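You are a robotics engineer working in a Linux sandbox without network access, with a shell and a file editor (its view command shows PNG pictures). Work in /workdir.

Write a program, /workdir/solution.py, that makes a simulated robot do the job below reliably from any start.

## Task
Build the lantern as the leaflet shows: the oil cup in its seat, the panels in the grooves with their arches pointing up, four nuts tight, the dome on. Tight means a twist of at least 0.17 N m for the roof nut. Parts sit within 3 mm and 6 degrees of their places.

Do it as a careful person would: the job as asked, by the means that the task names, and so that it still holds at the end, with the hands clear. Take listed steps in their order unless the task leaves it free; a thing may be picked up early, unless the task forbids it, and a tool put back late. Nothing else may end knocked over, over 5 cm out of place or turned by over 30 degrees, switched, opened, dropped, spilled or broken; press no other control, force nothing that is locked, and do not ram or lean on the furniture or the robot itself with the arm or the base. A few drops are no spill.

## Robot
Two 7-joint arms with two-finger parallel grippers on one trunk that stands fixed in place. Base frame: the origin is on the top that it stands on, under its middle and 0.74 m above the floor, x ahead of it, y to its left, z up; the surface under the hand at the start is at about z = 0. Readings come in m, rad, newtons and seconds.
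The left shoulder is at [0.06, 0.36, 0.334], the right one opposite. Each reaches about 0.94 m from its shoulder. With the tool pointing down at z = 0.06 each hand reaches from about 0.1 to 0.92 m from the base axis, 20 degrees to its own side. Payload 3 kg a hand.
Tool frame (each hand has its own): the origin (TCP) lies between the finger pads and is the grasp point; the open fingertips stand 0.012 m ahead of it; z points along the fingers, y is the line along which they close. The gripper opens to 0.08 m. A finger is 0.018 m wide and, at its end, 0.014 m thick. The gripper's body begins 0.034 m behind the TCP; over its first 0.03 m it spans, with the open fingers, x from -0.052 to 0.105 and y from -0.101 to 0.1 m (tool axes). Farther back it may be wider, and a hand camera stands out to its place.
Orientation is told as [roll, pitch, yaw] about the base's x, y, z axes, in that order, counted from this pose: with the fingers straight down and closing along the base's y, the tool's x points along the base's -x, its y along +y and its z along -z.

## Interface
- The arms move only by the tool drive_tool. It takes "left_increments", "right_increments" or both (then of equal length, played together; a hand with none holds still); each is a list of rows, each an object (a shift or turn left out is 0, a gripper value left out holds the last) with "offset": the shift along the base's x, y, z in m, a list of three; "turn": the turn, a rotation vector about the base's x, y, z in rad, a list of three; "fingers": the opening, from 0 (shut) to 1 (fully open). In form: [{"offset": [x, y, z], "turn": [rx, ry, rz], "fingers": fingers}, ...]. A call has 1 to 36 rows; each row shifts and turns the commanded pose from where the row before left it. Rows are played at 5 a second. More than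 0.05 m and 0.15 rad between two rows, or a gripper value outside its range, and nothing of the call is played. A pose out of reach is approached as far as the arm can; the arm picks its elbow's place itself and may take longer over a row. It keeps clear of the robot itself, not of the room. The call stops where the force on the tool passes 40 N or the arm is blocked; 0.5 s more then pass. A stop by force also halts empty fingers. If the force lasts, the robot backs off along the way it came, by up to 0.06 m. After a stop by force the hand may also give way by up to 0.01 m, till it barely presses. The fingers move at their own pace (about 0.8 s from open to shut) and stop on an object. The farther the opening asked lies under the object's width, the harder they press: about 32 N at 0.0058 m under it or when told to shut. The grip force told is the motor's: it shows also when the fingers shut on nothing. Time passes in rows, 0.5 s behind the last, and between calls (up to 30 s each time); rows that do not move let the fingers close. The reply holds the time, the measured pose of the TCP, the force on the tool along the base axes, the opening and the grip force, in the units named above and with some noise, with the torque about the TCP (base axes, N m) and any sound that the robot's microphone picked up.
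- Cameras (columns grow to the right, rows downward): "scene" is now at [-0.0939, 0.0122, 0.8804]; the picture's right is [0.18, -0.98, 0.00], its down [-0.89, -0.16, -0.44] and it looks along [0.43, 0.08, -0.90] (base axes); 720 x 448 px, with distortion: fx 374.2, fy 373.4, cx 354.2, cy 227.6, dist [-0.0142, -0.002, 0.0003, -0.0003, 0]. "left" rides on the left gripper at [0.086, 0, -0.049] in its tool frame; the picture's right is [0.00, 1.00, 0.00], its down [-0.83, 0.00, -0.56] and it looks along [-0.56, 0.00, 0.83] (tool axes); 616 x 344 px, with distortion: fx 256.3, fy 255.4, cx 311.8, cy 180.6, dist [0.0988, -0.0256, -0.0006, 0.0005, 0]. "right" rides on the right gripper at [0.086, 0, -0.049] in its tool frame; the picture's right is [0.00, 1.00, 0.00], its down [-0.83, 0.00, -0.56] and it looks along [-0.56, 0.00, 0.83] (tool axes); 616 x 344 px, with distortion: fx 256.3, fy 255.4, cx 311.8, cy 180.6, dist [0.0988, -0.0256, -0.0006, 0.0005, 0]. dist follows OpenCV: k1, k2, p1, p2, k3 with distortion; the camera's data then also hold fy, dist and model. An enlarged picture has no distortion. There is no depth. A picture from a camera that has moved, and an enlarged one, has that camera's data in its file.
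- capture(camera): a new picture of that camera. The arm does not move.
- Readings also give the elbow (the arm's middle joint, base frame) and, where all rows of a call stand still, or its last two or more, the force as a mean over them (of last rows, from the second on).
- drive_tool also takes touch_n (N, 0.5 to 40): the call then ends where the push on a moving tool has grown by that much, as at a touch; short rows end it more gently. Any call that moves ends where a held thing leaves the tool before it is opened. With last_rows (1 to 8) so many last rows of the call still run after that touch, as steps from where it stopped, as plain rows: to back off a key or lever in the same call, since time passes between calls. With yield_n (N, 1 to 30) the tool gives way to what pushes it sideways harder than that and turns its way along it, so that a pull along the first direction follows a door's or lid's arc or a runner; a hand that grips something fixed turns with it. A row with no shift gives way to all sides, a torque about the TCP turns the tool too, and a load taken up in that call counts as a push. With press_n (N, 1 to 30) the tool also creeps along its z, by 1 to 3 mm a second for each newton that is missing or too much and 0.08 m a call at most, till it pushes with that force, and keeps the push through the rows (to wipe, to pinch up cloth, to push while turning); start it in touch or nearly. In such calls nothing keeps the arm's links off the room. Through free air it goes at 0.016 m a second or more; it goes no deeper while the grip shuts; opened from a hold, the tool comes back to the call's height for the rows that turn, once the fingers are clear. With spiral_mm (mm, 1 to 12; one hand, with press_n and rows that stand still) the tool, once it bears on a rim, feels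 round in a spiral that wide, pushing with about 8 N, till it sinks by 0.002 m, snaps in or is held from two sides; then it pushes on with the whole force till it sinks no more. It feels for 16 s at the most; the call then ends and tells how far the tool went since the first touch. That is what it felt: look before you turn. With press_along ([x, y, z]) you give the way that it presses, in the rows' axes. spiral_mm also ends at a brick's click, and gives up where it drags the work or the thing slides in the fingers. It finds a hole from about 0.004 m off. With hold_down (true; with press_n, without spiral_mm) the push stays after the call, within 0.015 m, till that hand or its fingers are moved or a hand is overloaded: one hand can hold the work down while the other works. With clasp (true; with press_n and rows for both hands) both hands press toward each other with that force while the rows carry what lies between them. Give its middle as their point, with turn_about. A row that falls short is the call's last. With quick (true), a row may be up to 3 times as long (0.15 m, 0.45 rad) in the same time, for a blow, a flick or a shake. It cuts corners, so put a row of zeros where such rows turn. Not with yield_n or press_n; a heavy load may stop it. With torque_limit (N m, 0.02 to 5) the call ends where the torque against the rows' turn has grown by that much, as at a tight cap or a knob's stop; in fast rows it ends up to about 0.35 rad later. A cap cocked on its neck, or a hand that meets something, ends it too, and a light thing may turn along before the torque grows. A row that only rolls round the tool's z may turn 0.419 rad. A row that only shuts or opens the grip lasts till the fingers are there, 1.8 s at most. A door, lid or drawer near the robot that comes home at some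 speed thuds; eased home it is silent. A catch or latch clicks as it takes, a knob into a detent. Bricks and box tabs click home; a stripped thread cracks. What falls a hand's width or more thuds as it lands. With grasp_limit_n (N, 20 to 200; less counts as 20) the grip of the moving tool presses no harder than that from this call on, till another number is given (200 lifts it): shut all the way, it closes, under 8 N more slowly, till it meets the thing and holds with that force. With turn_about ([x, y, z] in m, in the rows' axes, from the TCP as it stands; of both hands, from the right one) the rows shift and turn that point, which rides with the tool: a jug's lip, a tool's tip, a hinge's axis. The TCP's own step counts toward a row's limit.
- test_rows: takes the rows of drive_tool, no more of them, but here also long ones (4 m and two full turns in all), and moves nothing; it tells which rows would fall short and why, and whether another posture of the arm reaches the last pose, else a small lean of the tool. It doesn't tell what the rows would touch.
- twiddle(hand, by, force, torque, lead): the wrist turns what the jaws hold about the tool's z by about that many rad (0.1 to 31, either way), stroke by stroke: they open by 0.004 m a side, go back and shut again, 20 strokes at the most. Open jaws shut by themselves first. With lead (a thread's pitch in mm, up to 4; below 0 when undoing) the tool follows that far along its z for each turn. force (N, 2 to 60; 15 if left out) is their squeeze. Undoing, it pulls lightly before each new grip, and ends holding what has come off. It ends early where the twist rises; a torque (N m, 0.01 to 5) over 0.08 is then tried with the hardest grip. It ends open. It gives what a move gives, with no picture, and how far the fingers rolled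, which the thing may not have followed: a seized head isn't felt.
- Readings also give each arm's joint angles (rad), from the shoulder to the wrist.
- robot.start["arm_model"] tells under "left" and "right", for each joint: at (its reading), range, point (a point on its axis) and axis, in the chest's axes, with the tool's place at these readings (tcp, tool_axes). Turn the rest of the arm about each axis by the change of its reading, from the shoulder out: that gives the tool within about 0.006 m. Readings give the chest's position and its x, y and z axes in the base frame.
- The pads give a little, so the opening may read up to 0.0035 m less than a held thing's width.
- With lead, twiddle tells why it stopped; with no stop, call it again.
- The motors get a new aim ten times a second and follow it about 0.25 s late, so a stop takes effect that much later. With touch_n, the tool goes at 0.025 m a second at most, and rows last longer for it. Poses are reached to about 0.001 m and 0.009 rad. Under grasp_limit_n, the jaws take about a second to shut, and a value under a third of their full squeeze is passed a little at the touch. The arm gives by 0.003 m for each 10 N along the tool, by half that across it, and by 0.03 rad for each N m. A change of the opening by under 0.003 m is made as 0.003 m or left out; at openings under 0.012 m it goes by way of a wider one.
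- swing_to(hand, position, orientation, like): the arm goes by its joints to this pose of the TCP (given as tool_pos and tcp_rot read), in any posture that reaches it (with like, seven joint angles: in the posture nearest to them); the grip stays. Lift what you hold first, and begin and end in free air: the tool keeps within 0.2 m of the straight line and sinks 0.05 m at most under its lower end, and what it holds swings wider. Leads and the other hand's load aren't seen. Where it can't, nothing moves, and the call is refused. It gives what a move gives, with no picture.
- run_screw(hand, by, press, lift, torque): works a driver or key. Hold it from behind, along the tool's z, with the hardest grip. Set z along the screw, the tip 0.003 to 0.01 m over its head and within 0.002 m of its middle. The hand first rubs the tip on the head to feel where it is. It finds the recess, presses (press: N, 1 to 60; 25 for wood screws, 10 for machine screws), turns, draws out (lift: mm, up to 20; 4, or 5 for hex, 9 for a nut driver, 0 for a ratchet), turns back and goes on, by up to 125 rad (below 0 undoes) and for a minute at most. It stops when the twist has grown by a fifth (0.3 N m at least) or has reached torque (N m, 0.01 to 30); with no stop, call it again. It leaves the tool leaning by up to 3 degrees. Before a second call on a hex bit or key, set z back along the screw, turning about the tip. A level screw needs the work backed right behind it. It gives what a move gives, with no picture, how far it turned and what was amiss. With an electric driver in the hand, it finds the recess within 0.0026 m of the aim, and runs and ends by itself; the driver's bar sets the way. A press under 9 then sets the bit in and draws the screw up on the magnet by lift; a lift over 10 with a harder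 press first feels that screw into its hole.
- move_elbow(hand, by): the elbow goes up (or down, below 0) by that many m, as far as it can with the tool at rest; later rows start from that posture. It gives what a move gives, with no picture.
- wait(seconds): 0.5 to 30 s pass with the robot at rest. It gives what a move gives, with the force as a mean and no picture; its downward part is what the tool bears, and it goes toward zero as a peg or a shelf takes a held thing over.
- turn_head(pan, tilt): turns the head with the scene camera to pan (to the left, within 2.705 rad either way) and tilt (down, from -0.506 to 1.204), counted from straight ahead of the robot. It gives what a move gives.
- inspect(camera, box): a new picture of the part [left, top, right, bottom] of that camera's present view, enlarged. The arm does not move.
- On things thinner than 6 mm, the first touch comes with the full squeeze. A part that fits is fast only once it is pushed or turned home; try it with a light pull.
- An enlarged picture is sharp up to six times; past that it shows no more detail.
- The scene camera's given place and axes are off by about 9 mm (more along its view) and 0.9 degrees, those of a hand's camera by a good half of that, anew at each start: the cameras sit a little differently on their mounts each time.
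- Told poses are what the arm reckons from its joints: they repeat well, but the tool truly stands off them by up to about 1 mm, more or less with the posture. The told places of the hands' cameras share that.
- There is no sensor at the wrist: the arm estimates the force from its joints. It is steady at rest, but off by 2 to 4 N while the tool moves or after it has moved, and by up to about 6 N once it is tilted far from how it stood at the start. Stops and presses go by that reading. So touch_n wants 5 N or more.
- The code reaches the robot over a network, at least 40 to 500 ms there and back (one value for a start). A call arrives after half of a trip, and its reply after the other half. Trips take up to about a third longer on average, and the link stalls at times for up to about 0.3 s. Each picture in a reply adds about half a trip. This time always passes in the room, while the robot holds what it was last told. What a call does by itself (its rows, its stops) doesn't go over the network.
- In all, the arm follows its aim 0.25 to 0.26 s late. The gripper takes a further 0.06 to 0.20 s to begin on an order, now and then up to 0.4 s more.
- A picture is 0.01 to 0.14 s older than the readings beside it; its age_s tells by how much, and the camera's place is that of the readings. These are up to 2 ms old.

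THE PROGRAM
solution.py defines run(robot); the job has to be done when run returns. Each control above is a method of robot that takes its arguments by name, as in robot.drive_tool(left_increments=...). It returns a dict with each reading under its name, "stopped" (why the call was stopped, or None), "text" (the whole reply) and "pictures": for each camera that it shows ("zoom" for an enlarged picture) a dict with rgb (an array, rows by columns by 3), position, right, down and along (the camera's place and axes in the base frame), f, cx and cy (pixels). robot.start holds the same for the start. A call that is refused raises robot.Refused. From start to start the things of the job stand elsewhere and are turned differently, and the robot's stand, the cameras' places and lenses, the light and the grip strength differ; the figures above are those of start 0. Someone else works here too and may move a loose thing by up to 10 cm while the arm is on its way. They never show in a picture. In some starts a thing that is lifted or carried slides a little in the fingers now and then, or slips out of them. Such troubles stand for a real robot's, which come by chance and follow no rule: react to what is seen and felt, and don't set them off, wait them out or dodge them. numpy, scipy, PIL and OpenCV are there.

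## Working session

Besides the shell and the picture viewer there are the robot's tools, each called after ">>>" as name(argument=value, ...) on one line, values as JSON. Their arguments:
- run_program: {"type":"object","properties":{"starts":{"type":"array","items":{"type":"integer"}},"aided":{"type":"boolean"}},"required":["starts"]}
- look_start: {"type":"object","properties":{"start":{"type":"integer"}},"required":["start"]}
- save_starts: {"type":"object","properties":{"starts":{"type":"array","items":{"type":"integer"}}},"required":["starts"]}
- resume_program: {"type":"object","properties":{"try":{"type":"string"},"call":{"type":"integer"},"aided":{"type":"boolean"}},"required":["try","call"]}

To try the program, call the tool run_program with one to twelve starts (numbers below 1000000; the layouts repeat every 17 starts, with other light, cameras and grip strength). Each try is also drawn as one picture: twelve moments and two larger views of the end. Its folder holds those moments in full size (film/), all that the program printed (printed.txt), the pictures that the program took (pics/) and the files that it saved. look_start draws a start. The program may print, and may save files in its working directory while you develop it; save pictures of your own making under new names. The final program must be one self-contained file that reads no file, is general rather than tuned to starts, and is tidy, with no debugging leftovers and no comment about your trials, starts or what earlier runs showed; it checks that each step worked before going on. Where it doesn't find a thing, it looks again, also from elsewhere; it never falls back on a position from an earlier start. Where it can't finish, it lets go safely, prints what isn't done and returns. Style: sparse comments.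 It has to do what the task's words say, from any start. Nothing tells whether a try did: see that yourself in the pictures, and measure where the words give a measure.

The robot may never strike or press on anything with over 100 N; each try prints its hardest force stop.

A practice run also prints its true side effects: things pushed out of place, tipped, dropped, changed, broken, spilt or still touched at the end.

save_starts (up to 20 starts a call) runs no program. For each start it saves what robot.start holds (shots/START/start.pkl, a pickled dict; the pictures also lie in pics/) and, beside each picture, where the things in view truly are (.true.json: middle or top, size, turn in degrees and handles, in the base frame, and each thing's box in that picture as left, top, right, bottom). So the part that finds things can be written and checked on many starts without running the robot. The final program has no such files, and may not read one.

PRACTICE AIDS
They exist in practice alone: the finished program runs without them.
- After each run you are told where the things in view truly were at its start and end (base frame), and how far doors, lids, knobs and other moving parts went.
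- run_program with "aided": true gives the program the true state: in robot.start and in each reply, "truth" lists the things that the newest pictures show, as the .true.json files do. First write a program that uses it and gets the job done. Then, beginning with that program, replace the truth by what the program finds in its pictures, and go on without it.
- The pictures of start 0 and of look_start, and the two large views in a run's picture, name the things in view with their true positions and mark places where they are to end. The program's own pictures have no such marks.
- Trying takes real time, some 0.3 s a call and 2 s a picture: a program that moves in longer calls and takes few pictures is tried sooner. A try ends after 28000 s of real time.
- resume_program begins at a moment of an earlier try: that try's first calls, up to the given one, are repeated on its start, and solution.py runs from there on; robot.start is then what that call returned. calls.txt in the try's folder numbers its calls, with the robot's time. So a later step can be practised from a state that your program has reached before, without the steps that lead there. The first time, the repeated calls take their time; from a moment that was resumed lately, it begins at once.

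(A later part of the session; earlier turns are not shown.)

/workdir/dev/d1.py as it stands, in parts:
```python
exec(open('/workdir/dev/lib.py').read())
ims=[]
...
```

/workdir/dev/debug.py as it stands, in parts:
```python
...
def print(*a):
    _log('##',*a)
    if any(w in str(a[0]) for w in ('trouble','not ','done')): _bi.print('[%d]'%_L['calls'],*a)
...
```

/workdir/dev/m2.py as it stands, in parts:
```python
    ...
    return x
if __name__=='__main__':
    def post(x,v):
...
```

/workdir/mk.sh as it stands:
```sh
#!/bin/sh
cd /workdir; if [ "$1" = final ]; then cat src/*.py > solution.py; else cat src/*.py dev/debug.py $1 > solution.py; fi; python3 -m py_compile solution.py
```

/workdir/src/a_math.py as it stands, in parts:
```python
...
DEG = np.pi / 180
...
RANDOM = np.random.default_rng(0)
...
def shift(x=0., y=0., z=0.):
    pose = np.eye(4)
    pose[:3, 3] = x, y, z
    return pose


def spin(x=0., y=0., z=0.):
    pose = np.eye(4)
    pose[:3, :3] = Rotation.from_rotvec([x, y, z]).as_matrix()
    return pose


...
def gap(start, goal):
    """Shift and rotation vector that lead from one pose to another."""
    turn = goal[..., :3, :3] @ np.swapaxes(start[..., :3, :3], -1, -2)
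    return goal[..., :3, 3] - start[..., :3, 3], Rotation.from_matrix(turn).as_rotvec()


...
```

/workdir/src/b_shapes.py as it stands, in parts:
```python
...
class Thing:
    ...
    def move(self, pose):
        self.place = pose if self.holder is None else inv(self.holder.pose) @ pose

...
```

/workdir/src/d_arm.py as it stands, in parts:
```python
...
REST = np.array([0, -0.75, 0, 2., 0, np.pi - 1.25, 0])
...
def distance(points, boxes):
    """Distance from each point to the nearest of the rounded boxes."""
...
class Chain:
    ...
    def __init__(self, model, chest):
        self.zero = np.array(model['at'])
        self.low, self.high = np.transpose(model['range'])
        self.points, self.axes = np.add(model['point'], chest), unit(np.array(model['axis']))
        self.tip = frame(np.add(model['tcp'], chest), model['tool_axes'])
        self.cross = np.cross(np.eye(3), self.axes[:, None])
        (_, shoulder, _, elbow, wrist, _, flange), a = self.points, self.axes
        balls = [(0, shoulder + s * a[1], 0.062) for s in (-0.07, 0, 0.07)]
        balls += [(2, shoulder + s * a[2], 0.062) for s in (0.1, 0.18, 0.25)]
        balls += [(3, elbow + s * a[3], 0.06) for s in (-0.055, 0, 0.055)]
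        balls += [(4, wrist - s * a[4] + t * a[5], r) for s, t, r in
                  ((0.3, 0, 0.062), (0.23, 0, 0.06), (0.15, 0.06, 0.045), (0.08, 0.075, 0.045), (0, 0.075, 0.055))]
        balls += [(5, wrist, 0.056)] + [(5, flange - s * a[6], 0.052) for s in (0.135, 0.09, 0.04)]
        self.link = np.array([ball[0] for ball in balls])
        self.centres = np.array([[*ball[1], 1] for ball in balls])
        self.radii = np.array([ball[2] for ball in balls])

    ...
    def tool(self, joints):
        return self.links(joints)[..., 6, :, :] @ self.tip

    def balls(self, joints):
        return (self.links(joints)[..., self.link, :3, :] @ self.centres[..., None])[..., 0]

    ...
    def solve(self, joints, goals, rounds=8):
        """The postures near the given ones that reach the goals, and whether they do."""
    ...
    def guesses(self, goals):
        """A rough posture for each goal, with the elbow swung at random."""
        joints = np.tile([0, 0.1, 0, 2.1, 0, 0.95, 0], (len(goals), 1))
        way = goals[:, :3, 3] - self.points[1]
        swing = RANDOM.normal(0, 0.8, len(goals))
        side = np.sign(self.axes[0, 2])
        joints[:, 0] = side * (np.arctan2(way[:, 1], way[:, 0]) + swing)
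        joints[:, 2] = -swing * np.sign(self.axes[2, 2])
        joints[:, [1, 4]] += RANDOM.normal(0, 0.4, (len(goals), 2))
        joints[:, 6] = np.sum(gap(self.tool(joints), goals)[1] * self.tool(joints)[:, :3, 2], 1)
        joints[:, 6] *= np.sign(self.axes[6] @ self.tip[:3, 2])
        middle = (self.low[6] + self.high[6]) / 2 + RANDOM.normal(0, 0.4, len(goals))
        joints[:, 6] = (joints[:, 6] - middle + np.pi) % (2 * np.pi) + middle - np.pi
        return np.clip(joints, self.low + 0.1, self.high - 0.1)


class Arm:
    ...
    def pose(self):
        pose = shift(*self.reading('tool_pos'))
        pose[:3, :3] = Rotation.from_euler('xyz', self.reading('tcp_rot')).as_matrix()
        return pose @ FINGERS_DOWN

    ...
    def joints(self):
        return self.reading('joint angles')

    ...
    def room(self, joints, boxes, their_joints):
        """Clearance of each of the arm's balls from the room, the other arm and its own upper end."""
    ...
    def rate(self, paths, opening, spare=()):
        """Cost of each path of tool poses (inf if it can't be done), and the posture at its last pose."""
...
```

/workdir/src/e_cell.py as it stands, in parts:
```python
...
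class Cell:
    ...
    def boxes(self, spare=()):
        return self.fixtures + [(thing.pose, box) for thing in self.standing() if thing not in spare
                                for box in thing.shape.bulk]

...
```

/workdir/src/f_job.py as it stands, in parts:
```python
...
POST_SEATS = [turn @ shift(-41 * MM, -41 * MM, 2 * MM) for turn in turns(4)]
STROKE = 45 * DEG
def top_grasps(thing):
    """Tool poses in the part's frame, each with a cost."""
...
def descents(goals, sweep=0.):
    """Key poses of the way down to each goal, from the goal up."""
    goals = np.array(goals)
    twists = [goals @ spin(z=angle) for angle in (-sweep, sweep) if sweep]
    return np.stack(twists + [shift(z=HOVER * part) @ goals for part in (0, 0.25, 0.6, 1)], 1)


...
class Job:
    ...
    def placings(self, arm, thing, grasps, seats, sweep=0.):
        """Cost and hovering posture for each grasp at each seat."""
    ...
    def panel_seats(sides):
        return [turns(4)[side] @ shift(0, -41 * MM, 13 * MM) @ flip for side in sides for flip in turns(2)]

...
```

```bash
cd /workdir; cat src/f_job.py
```

```text
# ---------------------------------------------------------------- the job

HOVER = 0.135
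# In mm: the part's width between the pads, the opening to come with, the TCP's height over its foot,
# and how far over its seat it can first touch.
GRIPS = {'base': (29.4, 44, 26, 0), 'cup': (39.5, 60, 25, 5), 'post': (14, 28, 91, 11), 'panel': (2, 20, 83, 92),
         'roof': (54, 74, 19.5, 12), 'nut': (25, 40, 16.5, 9), 'dome': (15, 36, 66, 8)}
POST_SEATS = [turn @ shift(-41 * MM, -41 * MM, 2 * MM) for turn in turns(4)]
STROKE = 45 * DEG


def top_grasps(thing):
    """Tool poses in the part's frame, each with a cost."""
    yaws = turns({'post': 4, 'panel': 2}.get(thing.kind, 24))
    tilts = {'post': (0, -20, 20, 35), 'panel': (0, -12, 12)}.get(thing.kind, (0,))
    height = GRIPS[thing.kind][2] * MM
    return [(yaw @ shift(z=height - 1e-4 * abs(tilt)) @ spin(y=tilt * DEG) @ FINGERS_DOWN, abs(tilt) / 25)
            for yaw in yaws for tilt in tilts]


def side_grasps(leans):
    """Grasps of a lying nut from above its tip, with the tool this far from the nut's axis."""
    return [(shift(z=14.5 * MM) @ spin(y=-lean * DEG) @ roll @ FINGERS_DOWN @ shift(z=-6 * MM), 0.)
            for lean in leans for roll in turns(2)]


def descents(goals, sweep=0.):
    """Key poses of the way down to each goal, from the goal up."""
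    goals = np.array(goals)
    twists = [goals @ spin(z=angle) for angle in (-sweep, sweep) if sweep]
    return np.stack(twists + [shift(z=HOVER * part) @ goals for part in (0, 0.25, 0.6, 1)], 1)


def upright(thing):
    return thing.pose[2, 2] > 0.95


class Job:
    def __init__(self, robot):
        self.cell = Cell(robot)
        self.base, self.cup, self.roof, self.dome = (Thing(kind) for kind in ('base', 'cup', 'roof', 'dome'))
        self.racks = [Thing('post rack'), Thing('panel rack')]
        self.posts, self.panels = (list(rack.load) for rack in self.racks)
        self.nuts = [Thing('nut') for _ in range(4)]
        self.corners = {}

    # Planning

    def placings(self, arm, thing, grasps, seats, sweep=0.):
        """Cost and hovering posture for each grasp at each seat."""
        goals = np.array([seat @ grasp for grasp in grasps for seat, _ in seats])
        _, first, index = np.unique(goals.reshape(-1, 16).round(4) + 0., axis=0, return_index=True, return_inverse=True)
        costs, postures = arm.rate(descents(goals[first], sweep), GRIPS[thing.kind][1] * MM, [thing])
        costs = costs[index.ravel()]
        outward = goals[:, :2, 3] - self.base.pose[:2, 3]
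        costs += 0.2 * (norm(outward, axis=1) < 0.08) * (1 - np.sum(goals[:, :2, 0] * outward / 0.06, 1))
        return (costs.reshape(len(grasps), -1) + [cost for _, cost in seats],
                postures[index.ravel()].reshape(len(grasps), -1, 7))

    def choose(self, thing, grasps, seats, sweep=0.):
        """The cheapest way to take a thing to one of the seats: cost, arm, grasp, hovering posture."""
        best = (np.inf,)
        for arm in self.cell.arms:
            picks = descents([thing.pose @ grasp for grasp, _ in grasps])
            costs, postures = arm.rate(picks, GRIPS[thing.kind][1] * MM, [thing])
            costs += [cost for _, cost in grasps]
            costs += 0.2 * (np.abs(arm.joints - REST)[:6].max() < 0.1)
            fair = [k for k in np.argsort(costs) if costs[k] < min(best[0], costs.min() + 2)]
            if fair:
                costs = costs[fair] + self.placings(arm, thing, [grasps[k][0] for k in fair], seats, sweep)[0].min(1)
                if costs.min() < best[0]:
                    k = fair[costs.argmin()]
                    best = costs.min(), arm, grasps[k][0], postures[k]
        return best

    def free_spots(self, thing, count):
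        """Roomy places on the table that both arms reach, each with a cost."""
        cell = self.cell
        spots = np.stack(np.meshgrid(np.arange(0.22, cell.far - 0.12, 0.02), np.arange(-0.44, 0.45, 0.02), 0), -1)
        spots = spots.reshape(-1, 3)
        boxes = cell.boxes(thing.family())
        room = distance(spots, boxes) - norm(thing.shape.bulk[0, :2])
        tall = distance(spots + [0, 0, 0.09], [box for box in boxes if box[1][4] > 0.06])
        feet = distance(spots, list(cell.columns.values()))
        costs = (20 * np.maximum(0.06 - room, 0) + 8 * np.maximum(0.17 - tall, 0) + 8 * np.maximum(0.25 - feet, 0)
                 + norm(spots[:, :2] - [0.38, 0], axis=1) + 0.5 * norm(spots[:, :2] - thing.pose[:2, 3], axis=1))
        costs[(room < 0.012) | (spots[:, 1] < cell.right + 0.1)] = np.inf
        chosen = []
        while len(chosen) < count and np.isfinite(costs.min()):
            chosen.append((shift(*spots[costs.argmin()]), costs.min()))
            costs[norm(spots - chosen[-1][0][:3, 3], axis=1) < 0.07] = np.inf
        if not chosen:
            raise Trouble('there is no free place on the table')
        return chosen

    # Looking

    def locate(self, arm, view, thing, spread):
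        """Measures a thing that stands on the table, and looks for it anew if it has gone."""
        before, known = thing.pose, self.cell.known()
        spins = not (upright(thing) and thing.kind in ('cup', 'dome', 'nut'))
        axes = shift(*cloud([thing]).mean(0))
        thing.move(shift(z=next(rest for rest, _ in RESTS[thing.kind] if abs(rest[2, 2] - before[2, 2]) < 0.1)[2, 3]
                         - before[2, 3]) @ before)
        support = view.fit(thing, axes, [spread, spread, 0.001, 0, 0, spins * spread * 12], known)
        shown = view.outline(thing.family()) & ~view.outline(view.fingers + arm.load)
        if support < 0.42 or not shown.any() or view.masks()[1][shown].mean() > 0.3:
            thing.move(before)
            self.cell.missing.append(thing)
            self.cell.scan(arm, arm.look())
            raise Trouble(f'the {thing.kind} is not where it was')

    def refine(self, view, thing):
        """Measures a part within the play that its holder leaves it."""
        play = {'post': [0.001, 0.001, 0.0003, 0.015, 0.015, 0.1], 'panel': [0.002, 0.001, 0.0003, 0.04, 0.005, 0.02],
                'roof': [0.0015, 0.0015, 0.001, 0.005, 0.005, 0.02]}.get(thing.kind, [0.002, 0.002, 0.002, 0.02, 0.02, 0])
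        return view.fit(thing, thing.pose, play, self.cell.known(), whole=False)

    def check_hold(self, arm, thing):
        if arm.opening < 0.6 * GRIPS[thing.kind][0] * MM:
            raise Trouble(f'the {thing.kind} is not in the fingers')

    def measure_held(self, arm, view, thing, slide):
        """Measures how a part lies between the pads."""
        self.check_hold(arm, thing)
        before = thing.pose
        spread = [slide, 0.0006, slide, 0.008, 15 * slide, 0.01 * (thing.kind in ('post', 'panel'))]
        if view.fit(thing, arm.pose, spread, self.cell.known()) < 0.35:
            thing.move(before)
            raise Trouble(f'the {thing.kind} cannot be made out in the fingers')

    # Handling

    def fetch(self, thing, arm, grasp, posture):
        cell, opening = self.cell, GRIPS[thing.kind][1] * MM
        cell.other(arm).park()
        arm.travel(posture)
        root = thing.holder or thing
        planned = thing.pose
        self.locate(arm, arm.look(cloud(root.family()), 0.02), root, 0.014)
        if norm(gap(planned, thing.pose)[0]) > 0.01:
            raise Trouble(f'the {thing.kind} stands off the place that was planned for')
        over = cloud([thing])[:, 2].max() - (thing.pose @ grasp)[2, 3] + 0.022
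        arm.go(shift(z=over) @ thing.pose @ grasp, opening=opening)
        view = arm.look(cloud([thing]))
        if root is thing:
            self.locate(arm, view, thing, 0.004)
        elif self.refine(view, thing) < 0.35:
            raise Trouble(f'the {thing.kind} is not in its place in the {root.kind}')
        goal = thing.pose @ grasp
        arm.go(shift(z=over - 0.008) @ goal)
        if arm.go(goal, step=0.005, touch=7) and gap(goal, arm.pose)[0][2] > 0.002:
            raise Trouble(f'the hand met something on its way down to the {thing.kind}')
        arm.grip(0)
        if abs(arm.opening - GRIPS[thing.kind][0] * MM) > min(0.003, 0.7 * GRIPS[thing.kind][0] * MM):
            arm.grip(opening)
            raise Trouble(f'the fingers did not close well on the {thing.kind}')
        place = inv(arm.pose) @ thing.pose
        askew = gap(inv(grasp), place)
        thing.attach(arm, shift(askew[0][0], 0, askew[0][2]) @ inv(grasp))
        arm.rise(0.02, step=0.005)
        arm.rise(HOVER - 0.02, step=0.03)
        self.measure_held(arm, arm.look(cloud([thing]), 0.015), thing, 0.006)

    def carry(self, arm, thing, seats, sweep=0.):
        """Brings the held thing over the best of the seats and tells which that is."""
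        costs, postures = self.placings(arm, thing, [inv(thing.place)], seats, sweep)
        if not np.isfinite(costs.min()):
            raise Trouble(f'the {thing.kind} cannot be brought to its place as it is held')
        arm.travel(postures[0, costs.argmin()])
        self.check_hold(arm, thing)
        return int(costs.argmin())

    def release(self, arm, thing, holder=None, pose=None):
        pose = thing.pose if pose is None else pose
        arm.grip(GRIPS[thing.kind][1] * MM)
        thing.attach(holder, pose if holder is None else inv(holder.pose) @ pose)
        arm.rise(0.03, step=0.01)
        arm.rise(0.07)

    def set_down(self, arm, thing, seats):
        """Puts the held thing on the table."""
        seat = seats[self.carry(arm, thing, seats)][0]
        arm.go(shift(z=0.015) @ seat @ inv(thing.place))
        self.measure_held(arm, arm.look(cloud([thing]), 0.015), thing, 0.006)
        arm.go(shift(z=0.006) @ seat @ inv(thing.place))
        arm.rise(-0.009, step=0.0015, touch=5)
        rest = max((rest for rest, _ in RESTS[thing.kind]), key=lambda rest: -abs(rest[2, 2] - seat[2, 2]))
        axis = 0 if rest[2, 2] > 0.5 else 2
        pose = shift(*thing.pose[:2, 3]) @ spin(z=heading(thing.pose[:3, axis])) @ shift(-rest[0, 3]) @ rest
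        self.release(arm, thing, pose=pose)
        self.locate(arm, arm.look(cloud([thing]), 0.02), thing, 0.008)

    def holder_of(self, thing):
        return thing.holder if thing.holder in self.cell.arms else None

    def shift_to(self, thing, grasps, seats):
        """Moves a thing to one of these places on the table; False if no arm can."""
        if not self.holder_of(thing):
            cost, *way = self.choose(thing, grasps, seats)
            if not np.isfinite(cost):
                return False
            self.fetch(thing, *way)
        self.set_down(thing.holder, thing, seats)
        return True

    def make_room(self, thing):
        """Moves a thing to a roomier place."""
        lying = not upright(thing)
        grasps = side_grasps((93, 78, 108, 63)) if lying else top_grasps(thing)
        seats = [(spot @ yaw @ (LYING_NUT if lying else SAME), cost)
                 for spot, cost in self.free_spots(thing, 4) for yaw in turns(12)]
        if not self.shift_to(thing, grasps, seats):
            raise Trouble(f'no hand can get at the {thing.kind}')

    def stand_up(self, nut):
        seats = [(spot @ yaw @ shift(z=8.6 * MM * np.sin(lean * DEG)) @ spin(y=lean * DEG), cost + lean / 20)
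                 for spot, cost in self.free_spots(nut, 3) for yaw in turns(12) for lean in (8, 16)]
        if not self.shift_to(nut, side_grasps((43, 60)), seats):
            self.make_room(nut)

    def seat(self, thing, place):
        """Where a part belongs, going by the posts that guide it."""
        pose = self.base.pose @ place
        if thing.kind == 'panel':
            first, second = self.guides(thing, place)
            a, b = apply(first.pose, MM * np.array([5, 0, 103])), apply(second.pose, MM * np.array([0, 5, 103]))
            yaw = heading((b - a) * np.sign((b - a) @ pose[:3, 0]))
            return shift(*(a + b)[:2] / 2, pose[2, 3]) @ spin(z=yaw)
        if thing.kind in ('roof', 'nut'):
            pose[:2, 3] = np.mean([apply(post.pose, np.array([0, 0, 0.115])) for post in self.guides(thing, place)], 0)[:2]
        return pose

    def guides(self, thing, place):
        if thing.kind == 'panel':
            side = int(round(heading(place[:2, 3]) / (90 * DEG))) + 1
            return [self.corners[side % 4], self.corners[(side + 1) % 4]]
        if thing.kind == 'nut':
            return [min(self.corners.values(), key=lambda post: norm((post.place - place)[:2, 3]))]
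        return {'roof': list(self.corners.values()), 'dome': [self.roof]}.get(thing.kind, [])

    def sight(self, arm, thing, place, height):
        """Measures the held part and its seat in one picture, the part being this far over the seat."""
        seat, entry = self.seat(thing, place), GRIPS[thing.kind][3] * MM
        if height > entry + 0.02:
            view = arm.look(cloud(self.base.family() + [thing]))
            self.locate(arm, view, self.base, 0.012)
            self.measure_held(arm, view, thing, 0.006)
            return
        points = cloud([thing])
        points = np.vstack([points[points[:, 2] < points[:, 2].min() + 0.05], seat[:3, 3] + [0, 0, entry]])
        view = arm.look(points, 0.025)
        self.measure_held(arm, view, thing, 0.003)
        view.fit(self.base, seat, [0.002, 0.002, 0.001, 0, 0, 0.005], self.cell.known())
        if thing.kind != 'roof':
            for guide in self.guides(thing, place):
                self.refine(view, guide)

    def insert(self, arm, thing, place):
        """Lowers the held part into its seat; a nut comes to rest on its stud."""
        entry = GRIPS[thing.kind][3] * MM
        depth = 0.007 * (thing.kind == 'nut')

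        def aim(height):
            return shift(z=height) @ self.seat(thing, place) @ inv(thing.place)

        self.sight(arm, thing, place, HOVER)
        for attempt in range(4):
            arm.go(aim(entry + 0.012), step=0.03)
            self.sight(arm, thing, place, entry + 0.012)
            for height in (0.008, 0.005, 0.002):
                arm.go(aim(entry + height))
            if entry > 0.03 and not arm.go(aim(entry - 0.008), step=0.002, touch=6):
                arm.go(aim(0.006), step=0.005, touch=8)
            if entry < 0.03 or gap(aim(0), arm.pose)[0][2] < 0.01:
                arm.go(aim(depth - 0.004), step=0.002, touch=6)
            left = gap(aim(depth), arm.pose)[0][2]
            print(thing.kind, 'left', round(left / MM, 1), (gap(aim(0), arm.pose)[0] / MM).round(1), arm.reading('contact_force'))
            if left < 0.0015:
                return
            arm.rise(entry + 0.012 - left - depth, step=0.01)
        raise Trouble(f'the {thing.kind} does not go into its place')

    def tighten(self, arm, nut):
        arm.go(arm.pose @ spin(z=-STROKE))
        for _ in range(6):
            reply = self.cell.call('twiddle', hand=arm.name, by=31, lead=1., torque=0.22)
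            print(reply['text'])
            if 'twist' in reply['text']:
                break

    def mount(self, thing, places):
        """One go at bringing a part to one of these places on the base; tells which, once it sits there."""
        sweep = STROKE * (thing.kind == 'nut')
        seats = [(self.base.pose @ place, 0.) for place in places]
        if thing.kind == 'nut' and not upright(thing):
            return self.stand_up(thing)
        if not self.holder_of(thing):
            cost, *way = self.choose(thing, top_grasps(thing), seats, sweep)
            if not np.isfinite(cost):
                if thing.holder:
                    raise Trouble(f'no hand can bring the {thing.kind} to its place')
                return self.make_room(thing)
            self.fetch(thing, *way)
        arm = thing.holder
        place = places[self.carry(arm, thing, seats, sweep)]
        self.insert(arm, thing, place)
        if thing.kind == 'nut':
            self.tighten(arm, thing)
        self.release(arm, thing, self.base, self.base.pose @ place)
        view = arm.look(cloud(self.base.family()))
        self.locate(arm, view, self.base, 0.004)
        if self.refine(view, thing) < 0.3:
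            print(f'the {thing.kind} is not seen in its place')
        return place

    def persist(self, action, *arguments):
        """Repeats an action until it gives a result, putting things right after each trouble."""
        for _ in range(8):
            try:
                result = action(*arguments)
                if result is not None:
                    return result
            except Trouble as trouble:
                print('trouble:', trouble)
                self.recover()
        raise Trouble('it failed too often')

    def recover(self):
        cell = self.cell
        for arm in cell.arms:
            for thing in list(arm.load):
                if arm.opening < 0.6 * GRIPS[thing.kind][0] * MM:
                    thing.attach(None, thing.pose)
                    cell.things += [thing] * (thing not in cell.things)
                    cell.missing.append(thing)
            if arm.pose[2, 3] < 0.2:
                arm.rise(min(0.1, 0.22 - arm.pose[2, 3]), step=0.02)
        cell.find()
        if cell.missing:
            raise Trouble('cannot find: ' + ', '.join(thing.kind for thing in cell.missing))

    def site_cost(self, site):
        """How hard the worst of the places on a base at this site is to work at."""
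        work = [(self.posts[0], POST_SEATS, 0), (self.panels[0], self.panel_seats(range(4))[::2], 0),
                (self.nuts[0], [seat @ shift(z=0.106) for seat in POST_SEATS], STROKE)]
        worst = 0.
        for thing, places, sweep in work:
            grasps = [grasp for grasp, cost in top_grasps(thing) if not cost][::3 if sweep else 1]
            seats = [(site @ place, 0.) for place in places]
            arms = self.cell.arms if sweep else [min(self.cell.arms, key=lambda arm: norm(thing.pose[:3, 3] - arm.chain.points[1]))]
            worst = max(worst, np.min([self.placings(arm, thing, grasps, seats, sweep)[0].min(0) for arm in arms], 0).max())
        return worst

    def site_base(self):
        """Leaves the base where it is if there is room to work there, else moves it."""
        cost = self.site_cost(self.base.pose)
        print('site cost', cost)
        if cost < 1.2 and not self.holder_of(self.base):
            return True
        sites = [(spot @ spin(z=heading(self.base.pose[:3, 0])), extra) for spot, extra in self.free_spots(self.base, 4)]
        sites = [(site, extra + self.site_cost(site)) for site, extra in sites]
        if not self.shift_to(self.base, top_grasps(self.base), sites) and not np.isfinite(cost):
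            raise Trouble('there is no place to build at')
        return True

    @staticmethod
    def panel_seats(sides):
        return [turns(4)[side] @ shift(0, -41 * MM, 13 * MM) @ flip for side in sides for flip in turns(2)]

    def build(self):
        cell = self.cell
        cell.survey([self.base, self.cup, self.roof, self.dome, *self.racks, *self.nuts])
        if cell.missing:
            raise Trouble('cannot find: ' + ', '.join(thing.kind for thing in cell.missing))
        self.persist(self.site_base)
        self.persist(self.mount, self.cup, [shift(z=13 * MM) @ yaw for yaw in turns(24)])
        for post in self.posts:
            place = self.persist(self.mount, post, [POST_SEATS[k] for k in range(4) if k not in self.corners])
            self.corners[next(k for k in range(4) if POST_SEATS[k] is place)] = post
        places = self.panel_seats(range(4))
        for panel in self.panels:
            taken = self.persist(self.mount, panel, places)
            places = [place for place in places if norm((place - taken)[:2, 3]) > 0.01]
        self.persist(self.mount, self.roof, [shift(z=105 * MM) @ yaw for yaw in turns(4)])
        places = [seat @ shift(z=106 * MM) @ yaw for seat in POST_SEATS for yaw in turns(24)]
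        for nut in self.nuts:
            taken = self.persist(self.mount, nut, places)
            places = [place for place in places if norm((place - taken)[:2, 3]) > 0.01]
        self.persist(self.mount, self.dome, [shift(z=115 * MM) @ yaw for yaw in turns(24)])
        for arm in cell.arms:
            arm.park()


def run(robot):
    job = Job(robot)
    try:
        job.build()
    except Trouble as trouble:
        print('not finished:', trouble)
```

```bash
cd /workdir; ls shots/5 shots/5/pics; python3 - <<'E'
import json,glob
for f in glob.glob('/workdir/shots/5/pics/*.true.json'):
    d=json.load(open(f)); print(f, type(d)); 
    print(json.dumps(d)[:900])
    break
E
cat > dev/p1.py <<'E'
exec(open('/workdir/dev/lib.py').read())
import json
class R:
    class Refused(Exception): pass
def truth_of(s):
    out=[]
    for f in glob.glob(f'/workdir/shots/{s}/pics/*.true.json'):
        d=json.load(open(f)); d=d if isinstance(d,list) else d['things']
        for t in d:
            if not any(u['name']==t['name'] and norm(np.subtract(u['centre'],t['centre']))<.01 for u in out): out.append(t)
    return out
if __name__=='__main__':
    r=R(); r.start=pickle.load(open('shots/5/start.pkl','rb'))
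    job=Job(r); c=job.cell
    c.fixtures=[(shift(0.745 + 0.995), (1, 3, 0, -1, 3)), (shift(y=0.62 + 1), (3, 1, 0, -1, 3)),(shift(-0.02), (0.07, 0.05, 0.05, 0, 0.9)), (shift(0.02), (0.07, 0.04, 0.02, 0, 0.2))]
    job.base.move(shift(.38,-.11)); c.things=[job.base]
    arm=c.arms[1]
    g=top_grasps(job.posts[0]); goals=[job.base.pose@s@g[0][0] for s in POST_SEATS]
    paths=descents(goals); print(arm.rate(paths,.028))
    ch=arm.chain
    j,ok=ch.solve(ch.guesses(paths[:,0]),paths[:,0],20); print(j,ok)
    print((arm.room(j,c.boxes(),REST)*1000).round().astype(int))
    print((arm.room(REST[None],c.boxes(),REST)*1000).round().astype(int))
E
python3 dev/p1.py
```

```text
shots/5:
pics
start.pkl

shots/5/pics:
000_left.json
000_left.png
000_left.true.json
000_right.json
000_right.png
000_right.true.json
000_scene.json
000_scene.png
000_scene.true.json
/workdir/shots/5/pics/000_scene.true.json <class 'dict'>
{"time_s": 0.0, "things": [{"name": "lantern base", "centre": [0.376, -0.107, 0.009], "size": [0.11, 0.11, 0.018], "yaw": 178.0, "tilt": 0, "foot_top_z": [0.0, 0.018], "box": [355, 210, 391, 242]}, {"name": "oil cup", "centre": [0.197, -0.096, 0.013], "size": [0.04, 0.04, 0.026], "yaw": -85.0, "tilt": 0, "foot_top_z": [0.0, 0.026], "box": [368, 270, 382, 285]}, {"name": "lantern roof", "centre": [0.548, -0.047, 0.009], "size": [0.11, 0.11, 0.018], "yaw": -95.0, "tilt": 0, "foot_top_z": [0.0, 0.018], "box": [335, 171, 367, 197]}, {"name": "grooved post", "centre": [0.242, 0.28, 0.064], "size": [0.014, 0.014, 0.115], "yaw": -119.0, "tilt": 0, "foot_top_z": [0.006, 0.121], "box": [232, 256, 249, 273]}, {"name": "pierced panel", "centre": [0.471, 0.125, 0.052], "size": [0.074, 0.002, 0.091], "yaw": -74.0, "tilt": 2, "foot_top_z": [0.006, 0.097], "box": [285, 184, 312, 205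]}, {"name": "groove
(array([1.27, 0.3 , 0.02, 1.96]), array([[ 0.65, -0.46, -0.01,  2.83, -0.01,  0.77,  0.65],
       [ 0.52, -0.23,  0.  ,  2.63,  0.  ,  0.75, -1.05],
       [ 0.52, -0.1 ,  0.15,  2.48,  0.02,  0.76, -2.48],
       [-1.38,  0.47,  2.15,  2.64, -0.53,  0.85, -3.51]]))
[[-1.07  0.    1.71  2.88 -0.01  0.26  0.65]
 [ 0.23  0.14  0.27  2.67 -0.12  0.34 -0.96]
 [ 1.29  0.28 -0.56  2.51  0.36  0.42 -2.72]
 [ 0.12  0.14  0.63  2.71 -0.26  0.33 -3.6 ]] [ True  True  True False]
[[542 506 475 253 253 253 279 226 173 213 216 175 165 149 214 255 216 167  94  88  95  76 165 170 183 240 237 236 230 296 293 294 297 210 219 229 241 253 266 279 293
  306 199 214 232 252 275 189 199 214 278]
 [574 506 438 252 252 252 302 247 192 260 267 233 229 209 233 261 216 167 159 173 188 197 289 288 288 375 373 374 379 294 292 290 282 396 377 358 340 321 303 285 268
  251 373 341 309 278 249 289 290 299 342]
 [529 506 490 228 209 192 210 156 103 164 182 176 189 187 226 261 216 167 203 253 273 231 313 316 325 409 411 410 413 350 353 349 343 424 410 395 381 368 355 343 331
  320 404 379 356 334 314 448 423 398 340]
 [576 506 437 254 255 256 284 231 178 215 214 167 152 132 197 232 214 167 133 129 143 165 249 252 263 291 294 290 284 347 350 348 351 263 273 283 295 307 320 334 348
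  363 256 275 295 318 342 390 364 338 279]]
[[576 506 436 248 249 255 309 254 200 248 251 222 236 270 329 357 357 357 231 294 355 348 436 405 371 319 316 325 335 319 316 325 335 349 349 349 347 346 347 349 349
  349 355 350 349 350 355 289 307 326 380]]
```

```bash
cd /workdir; cat >> dev/p1.py <<'E'
    job.base.move(shift(.38,-.11)); job.racks[0].move(shift(.2,.21)@spin(z=-119*DEG)); job.racks[1].move(shift(.53,.14)@spin(z=-74*DEG)); c.things=[job.base,*job.racks]
    site=job.base.pose
    for thing,places,sweep in [(job.posts[0], POST_SEATS, 0), (job.panels[0], job.panel_seats(range(4))[::2], 0),(job.nuts[0], [seat @ shift(z=0.106) for seat in POST_SEATS], STROKE)]:
        grasps = [grasp for grasp, cost in top_grasps(thing) if not cost][::3 if sweep else 1]
        for arm in c.arms:
            t=time.time(); print(thing.kind,arm.name,job.placings(arm,thing,grasps,[(site@p,0.) for p in places],sweep)[0].T,time.time()-t)
E
python3 dev/p1.py | tail -n +17
```

```text
[[576 506 436 248 249 255 309 254 200 248 251 222 236 270 329 357 357 357 231 294 355 348 436 405 371 319 316 325 335 319 316 325 335 349 349 349 347 346 347 349 349
  349 355 350 349 350 355 289 307 326 380]]
post left [[inf inf inf inf]
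 [inf inf inf inf]
 [inf inf inf inf]
 [inf inf inf inf]] 0.35449695587158203
post right [[1.35 1.33 1.6   inf]
 [0.37 0.37 1.31 0.64]
 [0.08  inf 0.35 0.35]
 [1.95 0.54 0.82 0.81]] 0.3406107425689697
panel left [[inf inf]
 [inf inf]
 [inf inf]
 [inf inf]] 0.3389096260070801
panel right [[0.96 0.96]
 [0.35 1.51]
 [0.4  0.4 ]
 [1.48 1.08]] 0.3370351791381836
nut left [[0.64  inf  inf 0.8  0.9  0.95 0.9  0.76]
 [ inf 0.63 0.62 0.76 0.89 0.95 0.89  inf]
 [0.65 0.6  0.66 0.81 0.94  inf  inf 0.89]
 [1.04 1.16  inf  inf  inf  inf 1.04  inf]] 0.48810839653015137
nut right [[0.84 0.79 0.91 0.97 1.11  inf  inf 1.44]
 [0.11 0.05 0.44  inf  inf 1.67 0.38 0.29]
 [0.08  inf  inf 1.2  0.35 0.41 0.35 0.22]
 [ inf 1.8  0.27 0.4  0.54 0.59 0.54  inf]] 0.491473913192749
```

```bash
cd /workdir; cat >> dev/p1.py <<'E'
    print('----')
    arm=c.arms[0]; ch=arm.chain
    print(ch.tool(REST))
    goal=site@POST_SEATS[0]@top_grasps(job.posts[0])[0][0]; print(goal)
    G=np.array([goal]*12)
    j,ok=ch.solve(ch.guesses(G),G,20); rm=arm.room(j,c.boxes(),REST)
    print(np.c_[j,ok,rm.min(1),rm.argmin(1)])
E
python3 dev/p1.py | sed -n '/----/,$p'
```

```text
----
[[-1.   -0.    0.    0.33]
 [-0.    1.   -0.    0.36]
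 [-0.   -0.   -1.    0.61]
 [ 0.    0.    0.    1.  ]]
[[-1.    0.    0.    0.34]
 [ 0.    1.    0.   -0.15]
 [ 0.    0.   -1.    0.09]
 [ 0.    0.    0.    1.  ]]
[[ 1.06  0.47  0.01  2.1  -0.01  0.57  1.08  1.   -0.01  9.  ]
 [ 0.52  0.55  0.54  2.08 -0.47  0.63  1.39  1.   -0.01 15.  ]
 [ 0.22  0.71  0.86  2.05 -0.8   0.76  1.59  1.   -0.01 15.  ]
 [ 0.35  0.63  0.72  2.06 -0.65  0.69  1.5   1.   -0.01 15.  ]
 [ 0.84  0.48  0.23  2.1  -0.19  0.58  1.2   1.   -0.01  9.  ]
 [ 1.74  0.6  -0.66  2.07  0.59  0.67  0.68  1.   -0.01 15.  ]
 [ 0.96  0.47  0.1   2.1  -0.09  0.57  1.13  1.   -0.01  9.  ]
 [ 0.57  0.54  0.49  2.08 -0.43  0.62  1.36  1.   -0.01 15.  ]
 [ 1.53  0.53 -0.46  2.08  0.39  0.61  0.81  1.   -0.01  9.  ]
 [ 1.86  0.67 -0.8   2.05  0.73  0.73  0.59  1.   -0.02  6.  ]
 [ 0.25  0.69  0.83  2.05 -0.77  0.74  1.57  1.   -0.01 15.  ]
 [ 1.43  0.5  -0.36  2.09  0.3   0.6   0.86  1.   -0.01  9.  ]]
```

```bash
cd /workdir; cat >> dev/p1.py <<'E'
    print('====')
    b=ch.balls(j[0]); print(np.c_[b,ch.radii,distance(b,c.boxes())])
    o=c.arms[1].chain; print(o.balls(REST)); print(o.tool(REST))
E
python3 dev/p1.py | sed -n '/====/,$p'
```

```text
====
[[-0.    0.33  0.33  0.06  0.28]
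 [ 0.06  0.36  0.33  0.06  0.26]
 [ 0.12  0.39  0.33  0.06  0.23]
 [ 0.04  0.4   0.24  0.06  0.22]
 [ 0.02  0.43  0.17  0.06  0.19]
 [ 0.    0.46  0.11  0.06  0.16]
 [ 0.12  0.14  0.58  0.06  0.14]
 [ 0.17  0.17  0.58  0.06  0.19]
 [ 0.21  0.2   0.58  0.06  0.24]
 [ 0.37 -0.22  0.05  0.06  0.06]
 [ 0.36 -0.18  0.11  0.06  0.1 ]
 [ 0.39 -0.12  0.17  0.04  0.16]
 [ 0.38 -0.08  0.23  0.04  0.22]
 [ 0.36 -0.04  0.3   0.06  0.27]
 [ 0.3  -0.07  0.3   0.06  0.24]
 [ 0.34 -0.15  0.06  0.05  0.04]
 [ 0.34 -0.15  0.1   0.05  0.09]
 [ 0.34 -0.15  0.15  0.05  0.14]]
[[ 0.06 -0.43  0.33]
 [ 0.06 -0.36  0.33]
 [ 0.06 -0.29  0.33]
 [-0.01 -0.36  0.41]
 [-0.06 -0.36  0.47]
 [-0.11 -0.36  0.52]
 [-0.1  -0.42  0.62]
 [-0.1  -0.36  0.62]
 [-0.1  -0.31  0.62]
 [-0.04 -0.36  0.73]
 [ 0.03 -0.36  0.75]
 [ 0.1  -0.3   0.77]
 [ 0.17 -0.28  0.8 ]
 [ 0.24 -0.28  0.82]
 [ 0.24 -0.36  0.82]
 [ 0.33 -0.36  0.85]
 [ 0.33 -0.36  0.8 ]
 [ 0.33 -0.36  0.75]]
[[-1.   -0.   -0.    0.33]
 [-0.    1.    0.   -0.36]
 [ 0.    0.   -1.    0.61]
 [ 0.    0.    0.    1.  ]]
```

```bash
cd /workdir; python3 - <<'E'
import pickle,numpy as np
np.set_printoptions(precision=3,suppress=True)
s=pickle.load(open('shots/5/start.pkl','rb'))
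for n in('left','right'):
    m=s['arm_model'][n]; print(n); print(np.c_[m['at'],m['point'],m['axis']])
E
ls runs/011_start5 runs/011_start5/film
```

```text
left
[[ 0.204  0.06   0.36   0.     0.     0.    -1.   ]
 [-0.043  0.06   0.36   0.     0.202  0.979  0.   ]
 [ 0.085  0.047  0.363  0.316  0.042 -0.009 -0.999]
 [ 2.225  0.126  0.339  0.319  0.285  0.959  0.004]
 [ 0.005  0.473  0.237  0.167 -0.786  0.231  0.574]
 [ 0.96   0.473  0.237  0.167  0.282  0.959  0.   ]
 [ 0.286  0.557  0.212  0.06   0.     0.     1.   ]]
right
[[ 0.036  0.06  -0.36   0.     0.     0.     1.   ]
 [-0.07   0.06  -0.36   0.    -0.036  0.999  0.   ]
 [ 0.002  0.038 -0.361  0.315 -0.07  -0.003  0.998]
 [ 2.212  0.12  -0.358  0.321 -0.038  0.999 -0.   ]
 [ 0.001  0.488 -0.344  0.183  0.841  0.032 -0.54 ]
 [ 1.001  0.488 -0.344  0.183 -0.038  0.999  0.001]
 [ 0.036  0.575 -0.34   0.076 -0.001  0.001 -1.   ]]
runs/011_start5:
calls.txt
film
film.png
log.txt
pics
printed.txt
solution.py
views.pkl

runs/011_start5/film:
00_0s.png
01_0s.png
02_5s.png
03_5s.png
04_11s.png
05_11s.png
06_16s.png
07_16s.png
08_22s.png
09_22s.png
10_23s.png
11_23s.png
```

View /workdir/runs/011_start5/film.png

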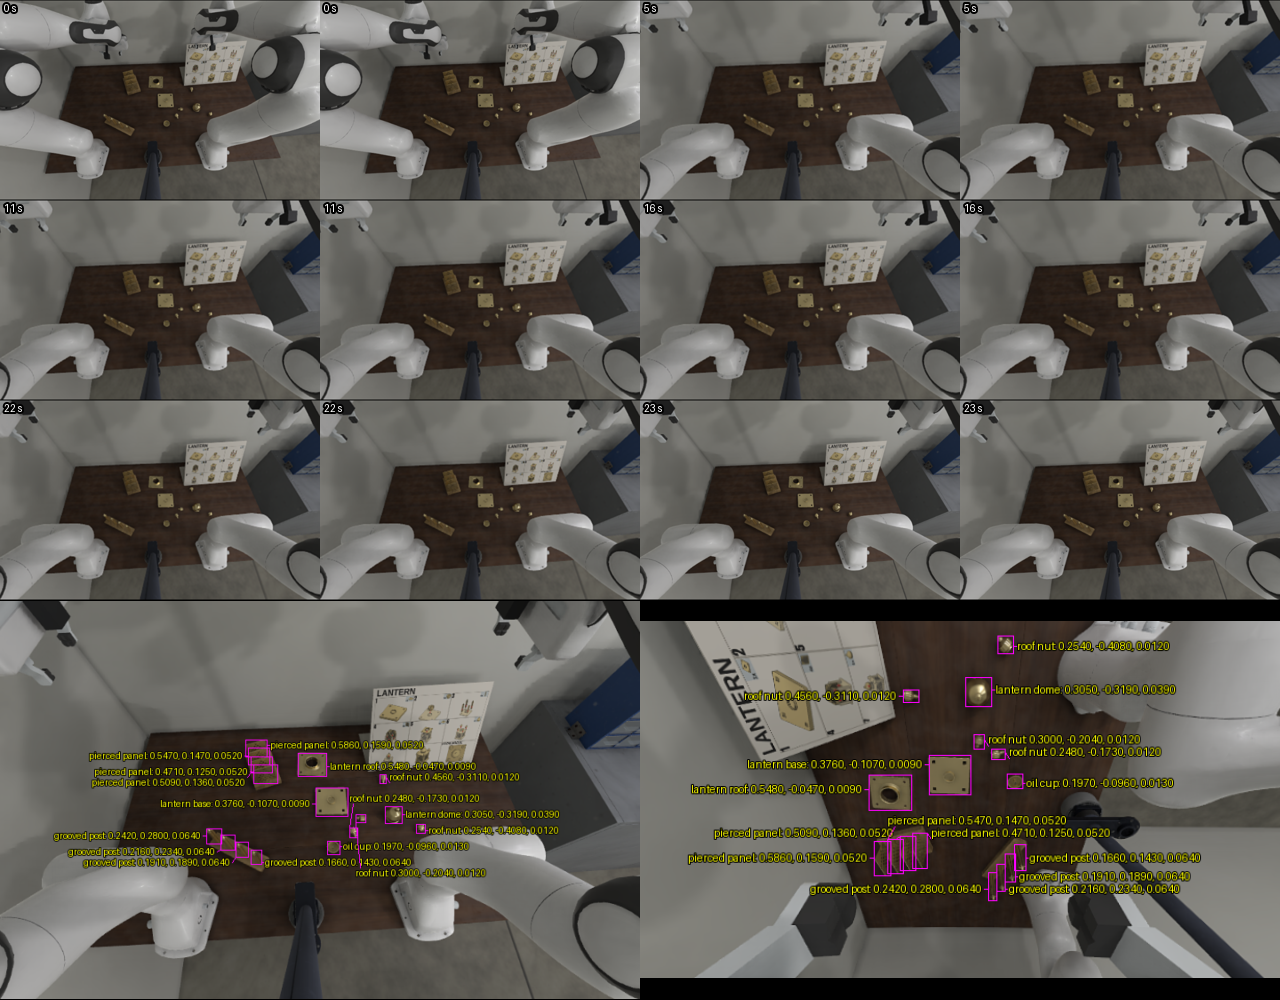

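```bash
cd /workdir; python3 - <<'E'
import re
p='src/d_arm.py'; s=open(p).read()
s=s.replace("""        (_, shoulder, _, elbow, wrist, _, flange), a = self.points, self.axes
""","""        self.mirror = np.sign(self.axes[0, 2]) ** np.arange(1, 8)
        (_, shoulder, _, elbow, wrist, _, flange), a = self.points, self.axes * self.mirror[:, None]
""")
old=s[s.index("        side = np.sign(self.axes[0, 2])"):s.index("        middle = (self.low[6]")]
new="""        joints[:, 0], joints[:, 2] = np.arctan2(way[:, 1], way[:, 0]) + swing, -swing
        joints[:, [1, 4]] += RANDOM.normal(0, 0.4, (len(goals), 2))
        joints *= self.mirror
        tools = self.tool(joints)
        joints[:, 6] = self.mirror[6] * np.sum(gap(tools, goals)[1] * tools[:, :3, 2], 1)
"""
s=s.replace(old,new)
open(p,'w').write(s)
E
python3 dev/p1.py | sed -n '/^post left/,/----/p'; ./mk.sh
```

```text
post left [[0.09 0.43 0.36 0.36]
 [0.36 0.08 0.36 0.36]
 [0.08 0.08 0.35  inf]
 [0.08 0.08  inf 0.36]] 0.36310672760009766
post right [[1.35 1.33 1.6   inf]
 [0.37 0.37 1.31 0.64]
 [0.08  inf 0.35 0.35]
 [1.95 0.54 0.82 0.81]] 0.35983848571777344
panel left [[0.22 0.22]
 [0.65 0.22]
 [0.22 0.22]
 [0.22 0.39]] 0.2747812271118164
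panel right [[0.96 0.96]
 [0.35 1.51]
 [0.4  0.4 ]
 [1.48 1.08]] 0.2166581153869629
nut left [[0.2   inf  inf 0.29 0.36 0.42 0.36 0.23]
 [ inf 0.14 0.09 0.22 0.36 0.42 0.36  inf]
 [0.08 0.03 0.08 0.22 0.37  inf  inf 0.44]
 [0.09 0.03 0.09  inf  inf 0.93 0.36 0.22]] 0.37560439109802246
nut right [[0.84 0.79 0.91 0.97 1.11  inf  inf 1.44]
 [0.11 0.05 0.44  inf  inf 1.67 0.38 0.29]
 [0.08  inf  inf 1.2  0.35 0.41 0.35 0.22]
 [ inf 1.8  0.27 0.4  0.54 0.59 0.54  inf]] 0.31508374214172363
----
```

>>> run_program(starts=[5], aided=true)

```text
start 5: the program ran to its end; ended at 124 s after 106 calls; force stops 0; side effects: none; picture: runs/012_start5/film.png
truly, at the start (base frame, m): lantern base middle [0.376, -0.107, 0.009], turned 178.0 degrees; oil cup middle [0.197, -0.096, 0.013], turned -85.0 degrees; lantern roof middle [0.548, -0.047, 0.009], turned -95.0 degrees; grooved post middle [0.242, 0.28, 0.064], turned -119.0 degrees; pierced panel middle [0.471, 0.125, 0.052], turned -74.0 degrees; grooved post middle [0.216, 0.234, 0.064], turned -119.0 degrees; pierced panel middle [0.509, 0.136, 0.052], turned -74.0 degrees; grooved post middle [0.191, 0.189, 0.064], turned -119.0 degrees; pierced panel middle [0.547, 0.147, 0.052], turned -74.0 degrees; grooved post middle [0.166, 0.143, 0.064], turned -119.0 degrees; pierced panel middle [0.586, 0.159, 0.052], turned -74.0 degrees; lantern dome middle [0.305, -0.319, 0.039], turned 112.0 degrees; roof nut middle [0.254, -0.408, 0.012], turned -40.0 degrees; roof nut middle [0.456, -0.311, 0.012], turned 172.0 degrees; roof nut middle [0.248, -0.173, 0.012], turned -165.0 degrees; roof nut middle [0.3, -0.204, 0.012], turned 79.0 degrees
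truly, at the end (base frame, m): lantern base middle [0.376, -0.107, 0.009], turned 178.0 degrees; oil cup middle [0.377, -0.107, 0.026], turned 48.0 degrees; lantern roof middle [0.548, -0.047, 0.009], turned -95.0 degrees; grooved post middle [0.242, 0.28, 0.064], turned -119.0 degrees; pierced panel middle [0.471, 0.125, 0.052], turned -74.0 degrees; grooved post middle [0.216, 0.234, 0.064], turned -119.0 degrees; pierced panel middle [0.509, 0.136, 0.052], turned -74.0 degrees; grooved post middle [0.191, 0.189, 0.064], turned -119.0 degrees; pierced panel middle [0.547, 0.147, 0.052], turned -74.0 degrees; grooved post middle [0.166, 0.143, 0.064], turned -119.0 degrees; pierced panel middle [0.586, 0.159, 0.052], turned -74.0 degrees; lantern dome middle [0.305, -0.319, 0.039], turned 112.0 degrees; roof nut middle [0.254, -0.408, 0.012], turned -40.0 degrees; roof nut middle [0.456, -0.311, 0.012], turned 172.0 degrees; roof nut middle [0.248, -0.173, 0.012], turned -165.0 degrees; roof nut middle [0.3, -0.204, 0.012], turned 79.0 degrees
[56] trouble: the right hand fell short of its goal
[63] trouble: the right hand fell short of its goal
[70] trouble: the right hand fell short of its goal
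[77] trouble: the right hand fell short of its goal
[84] trouble: the right hand fell short of its goal
[91] trouble: the right hand fell short of its goal
[98] trouble: the right hand fell short of its goal
[105] trouble: the right hand fell short of its goal
[106] not finished: it failed too often
```

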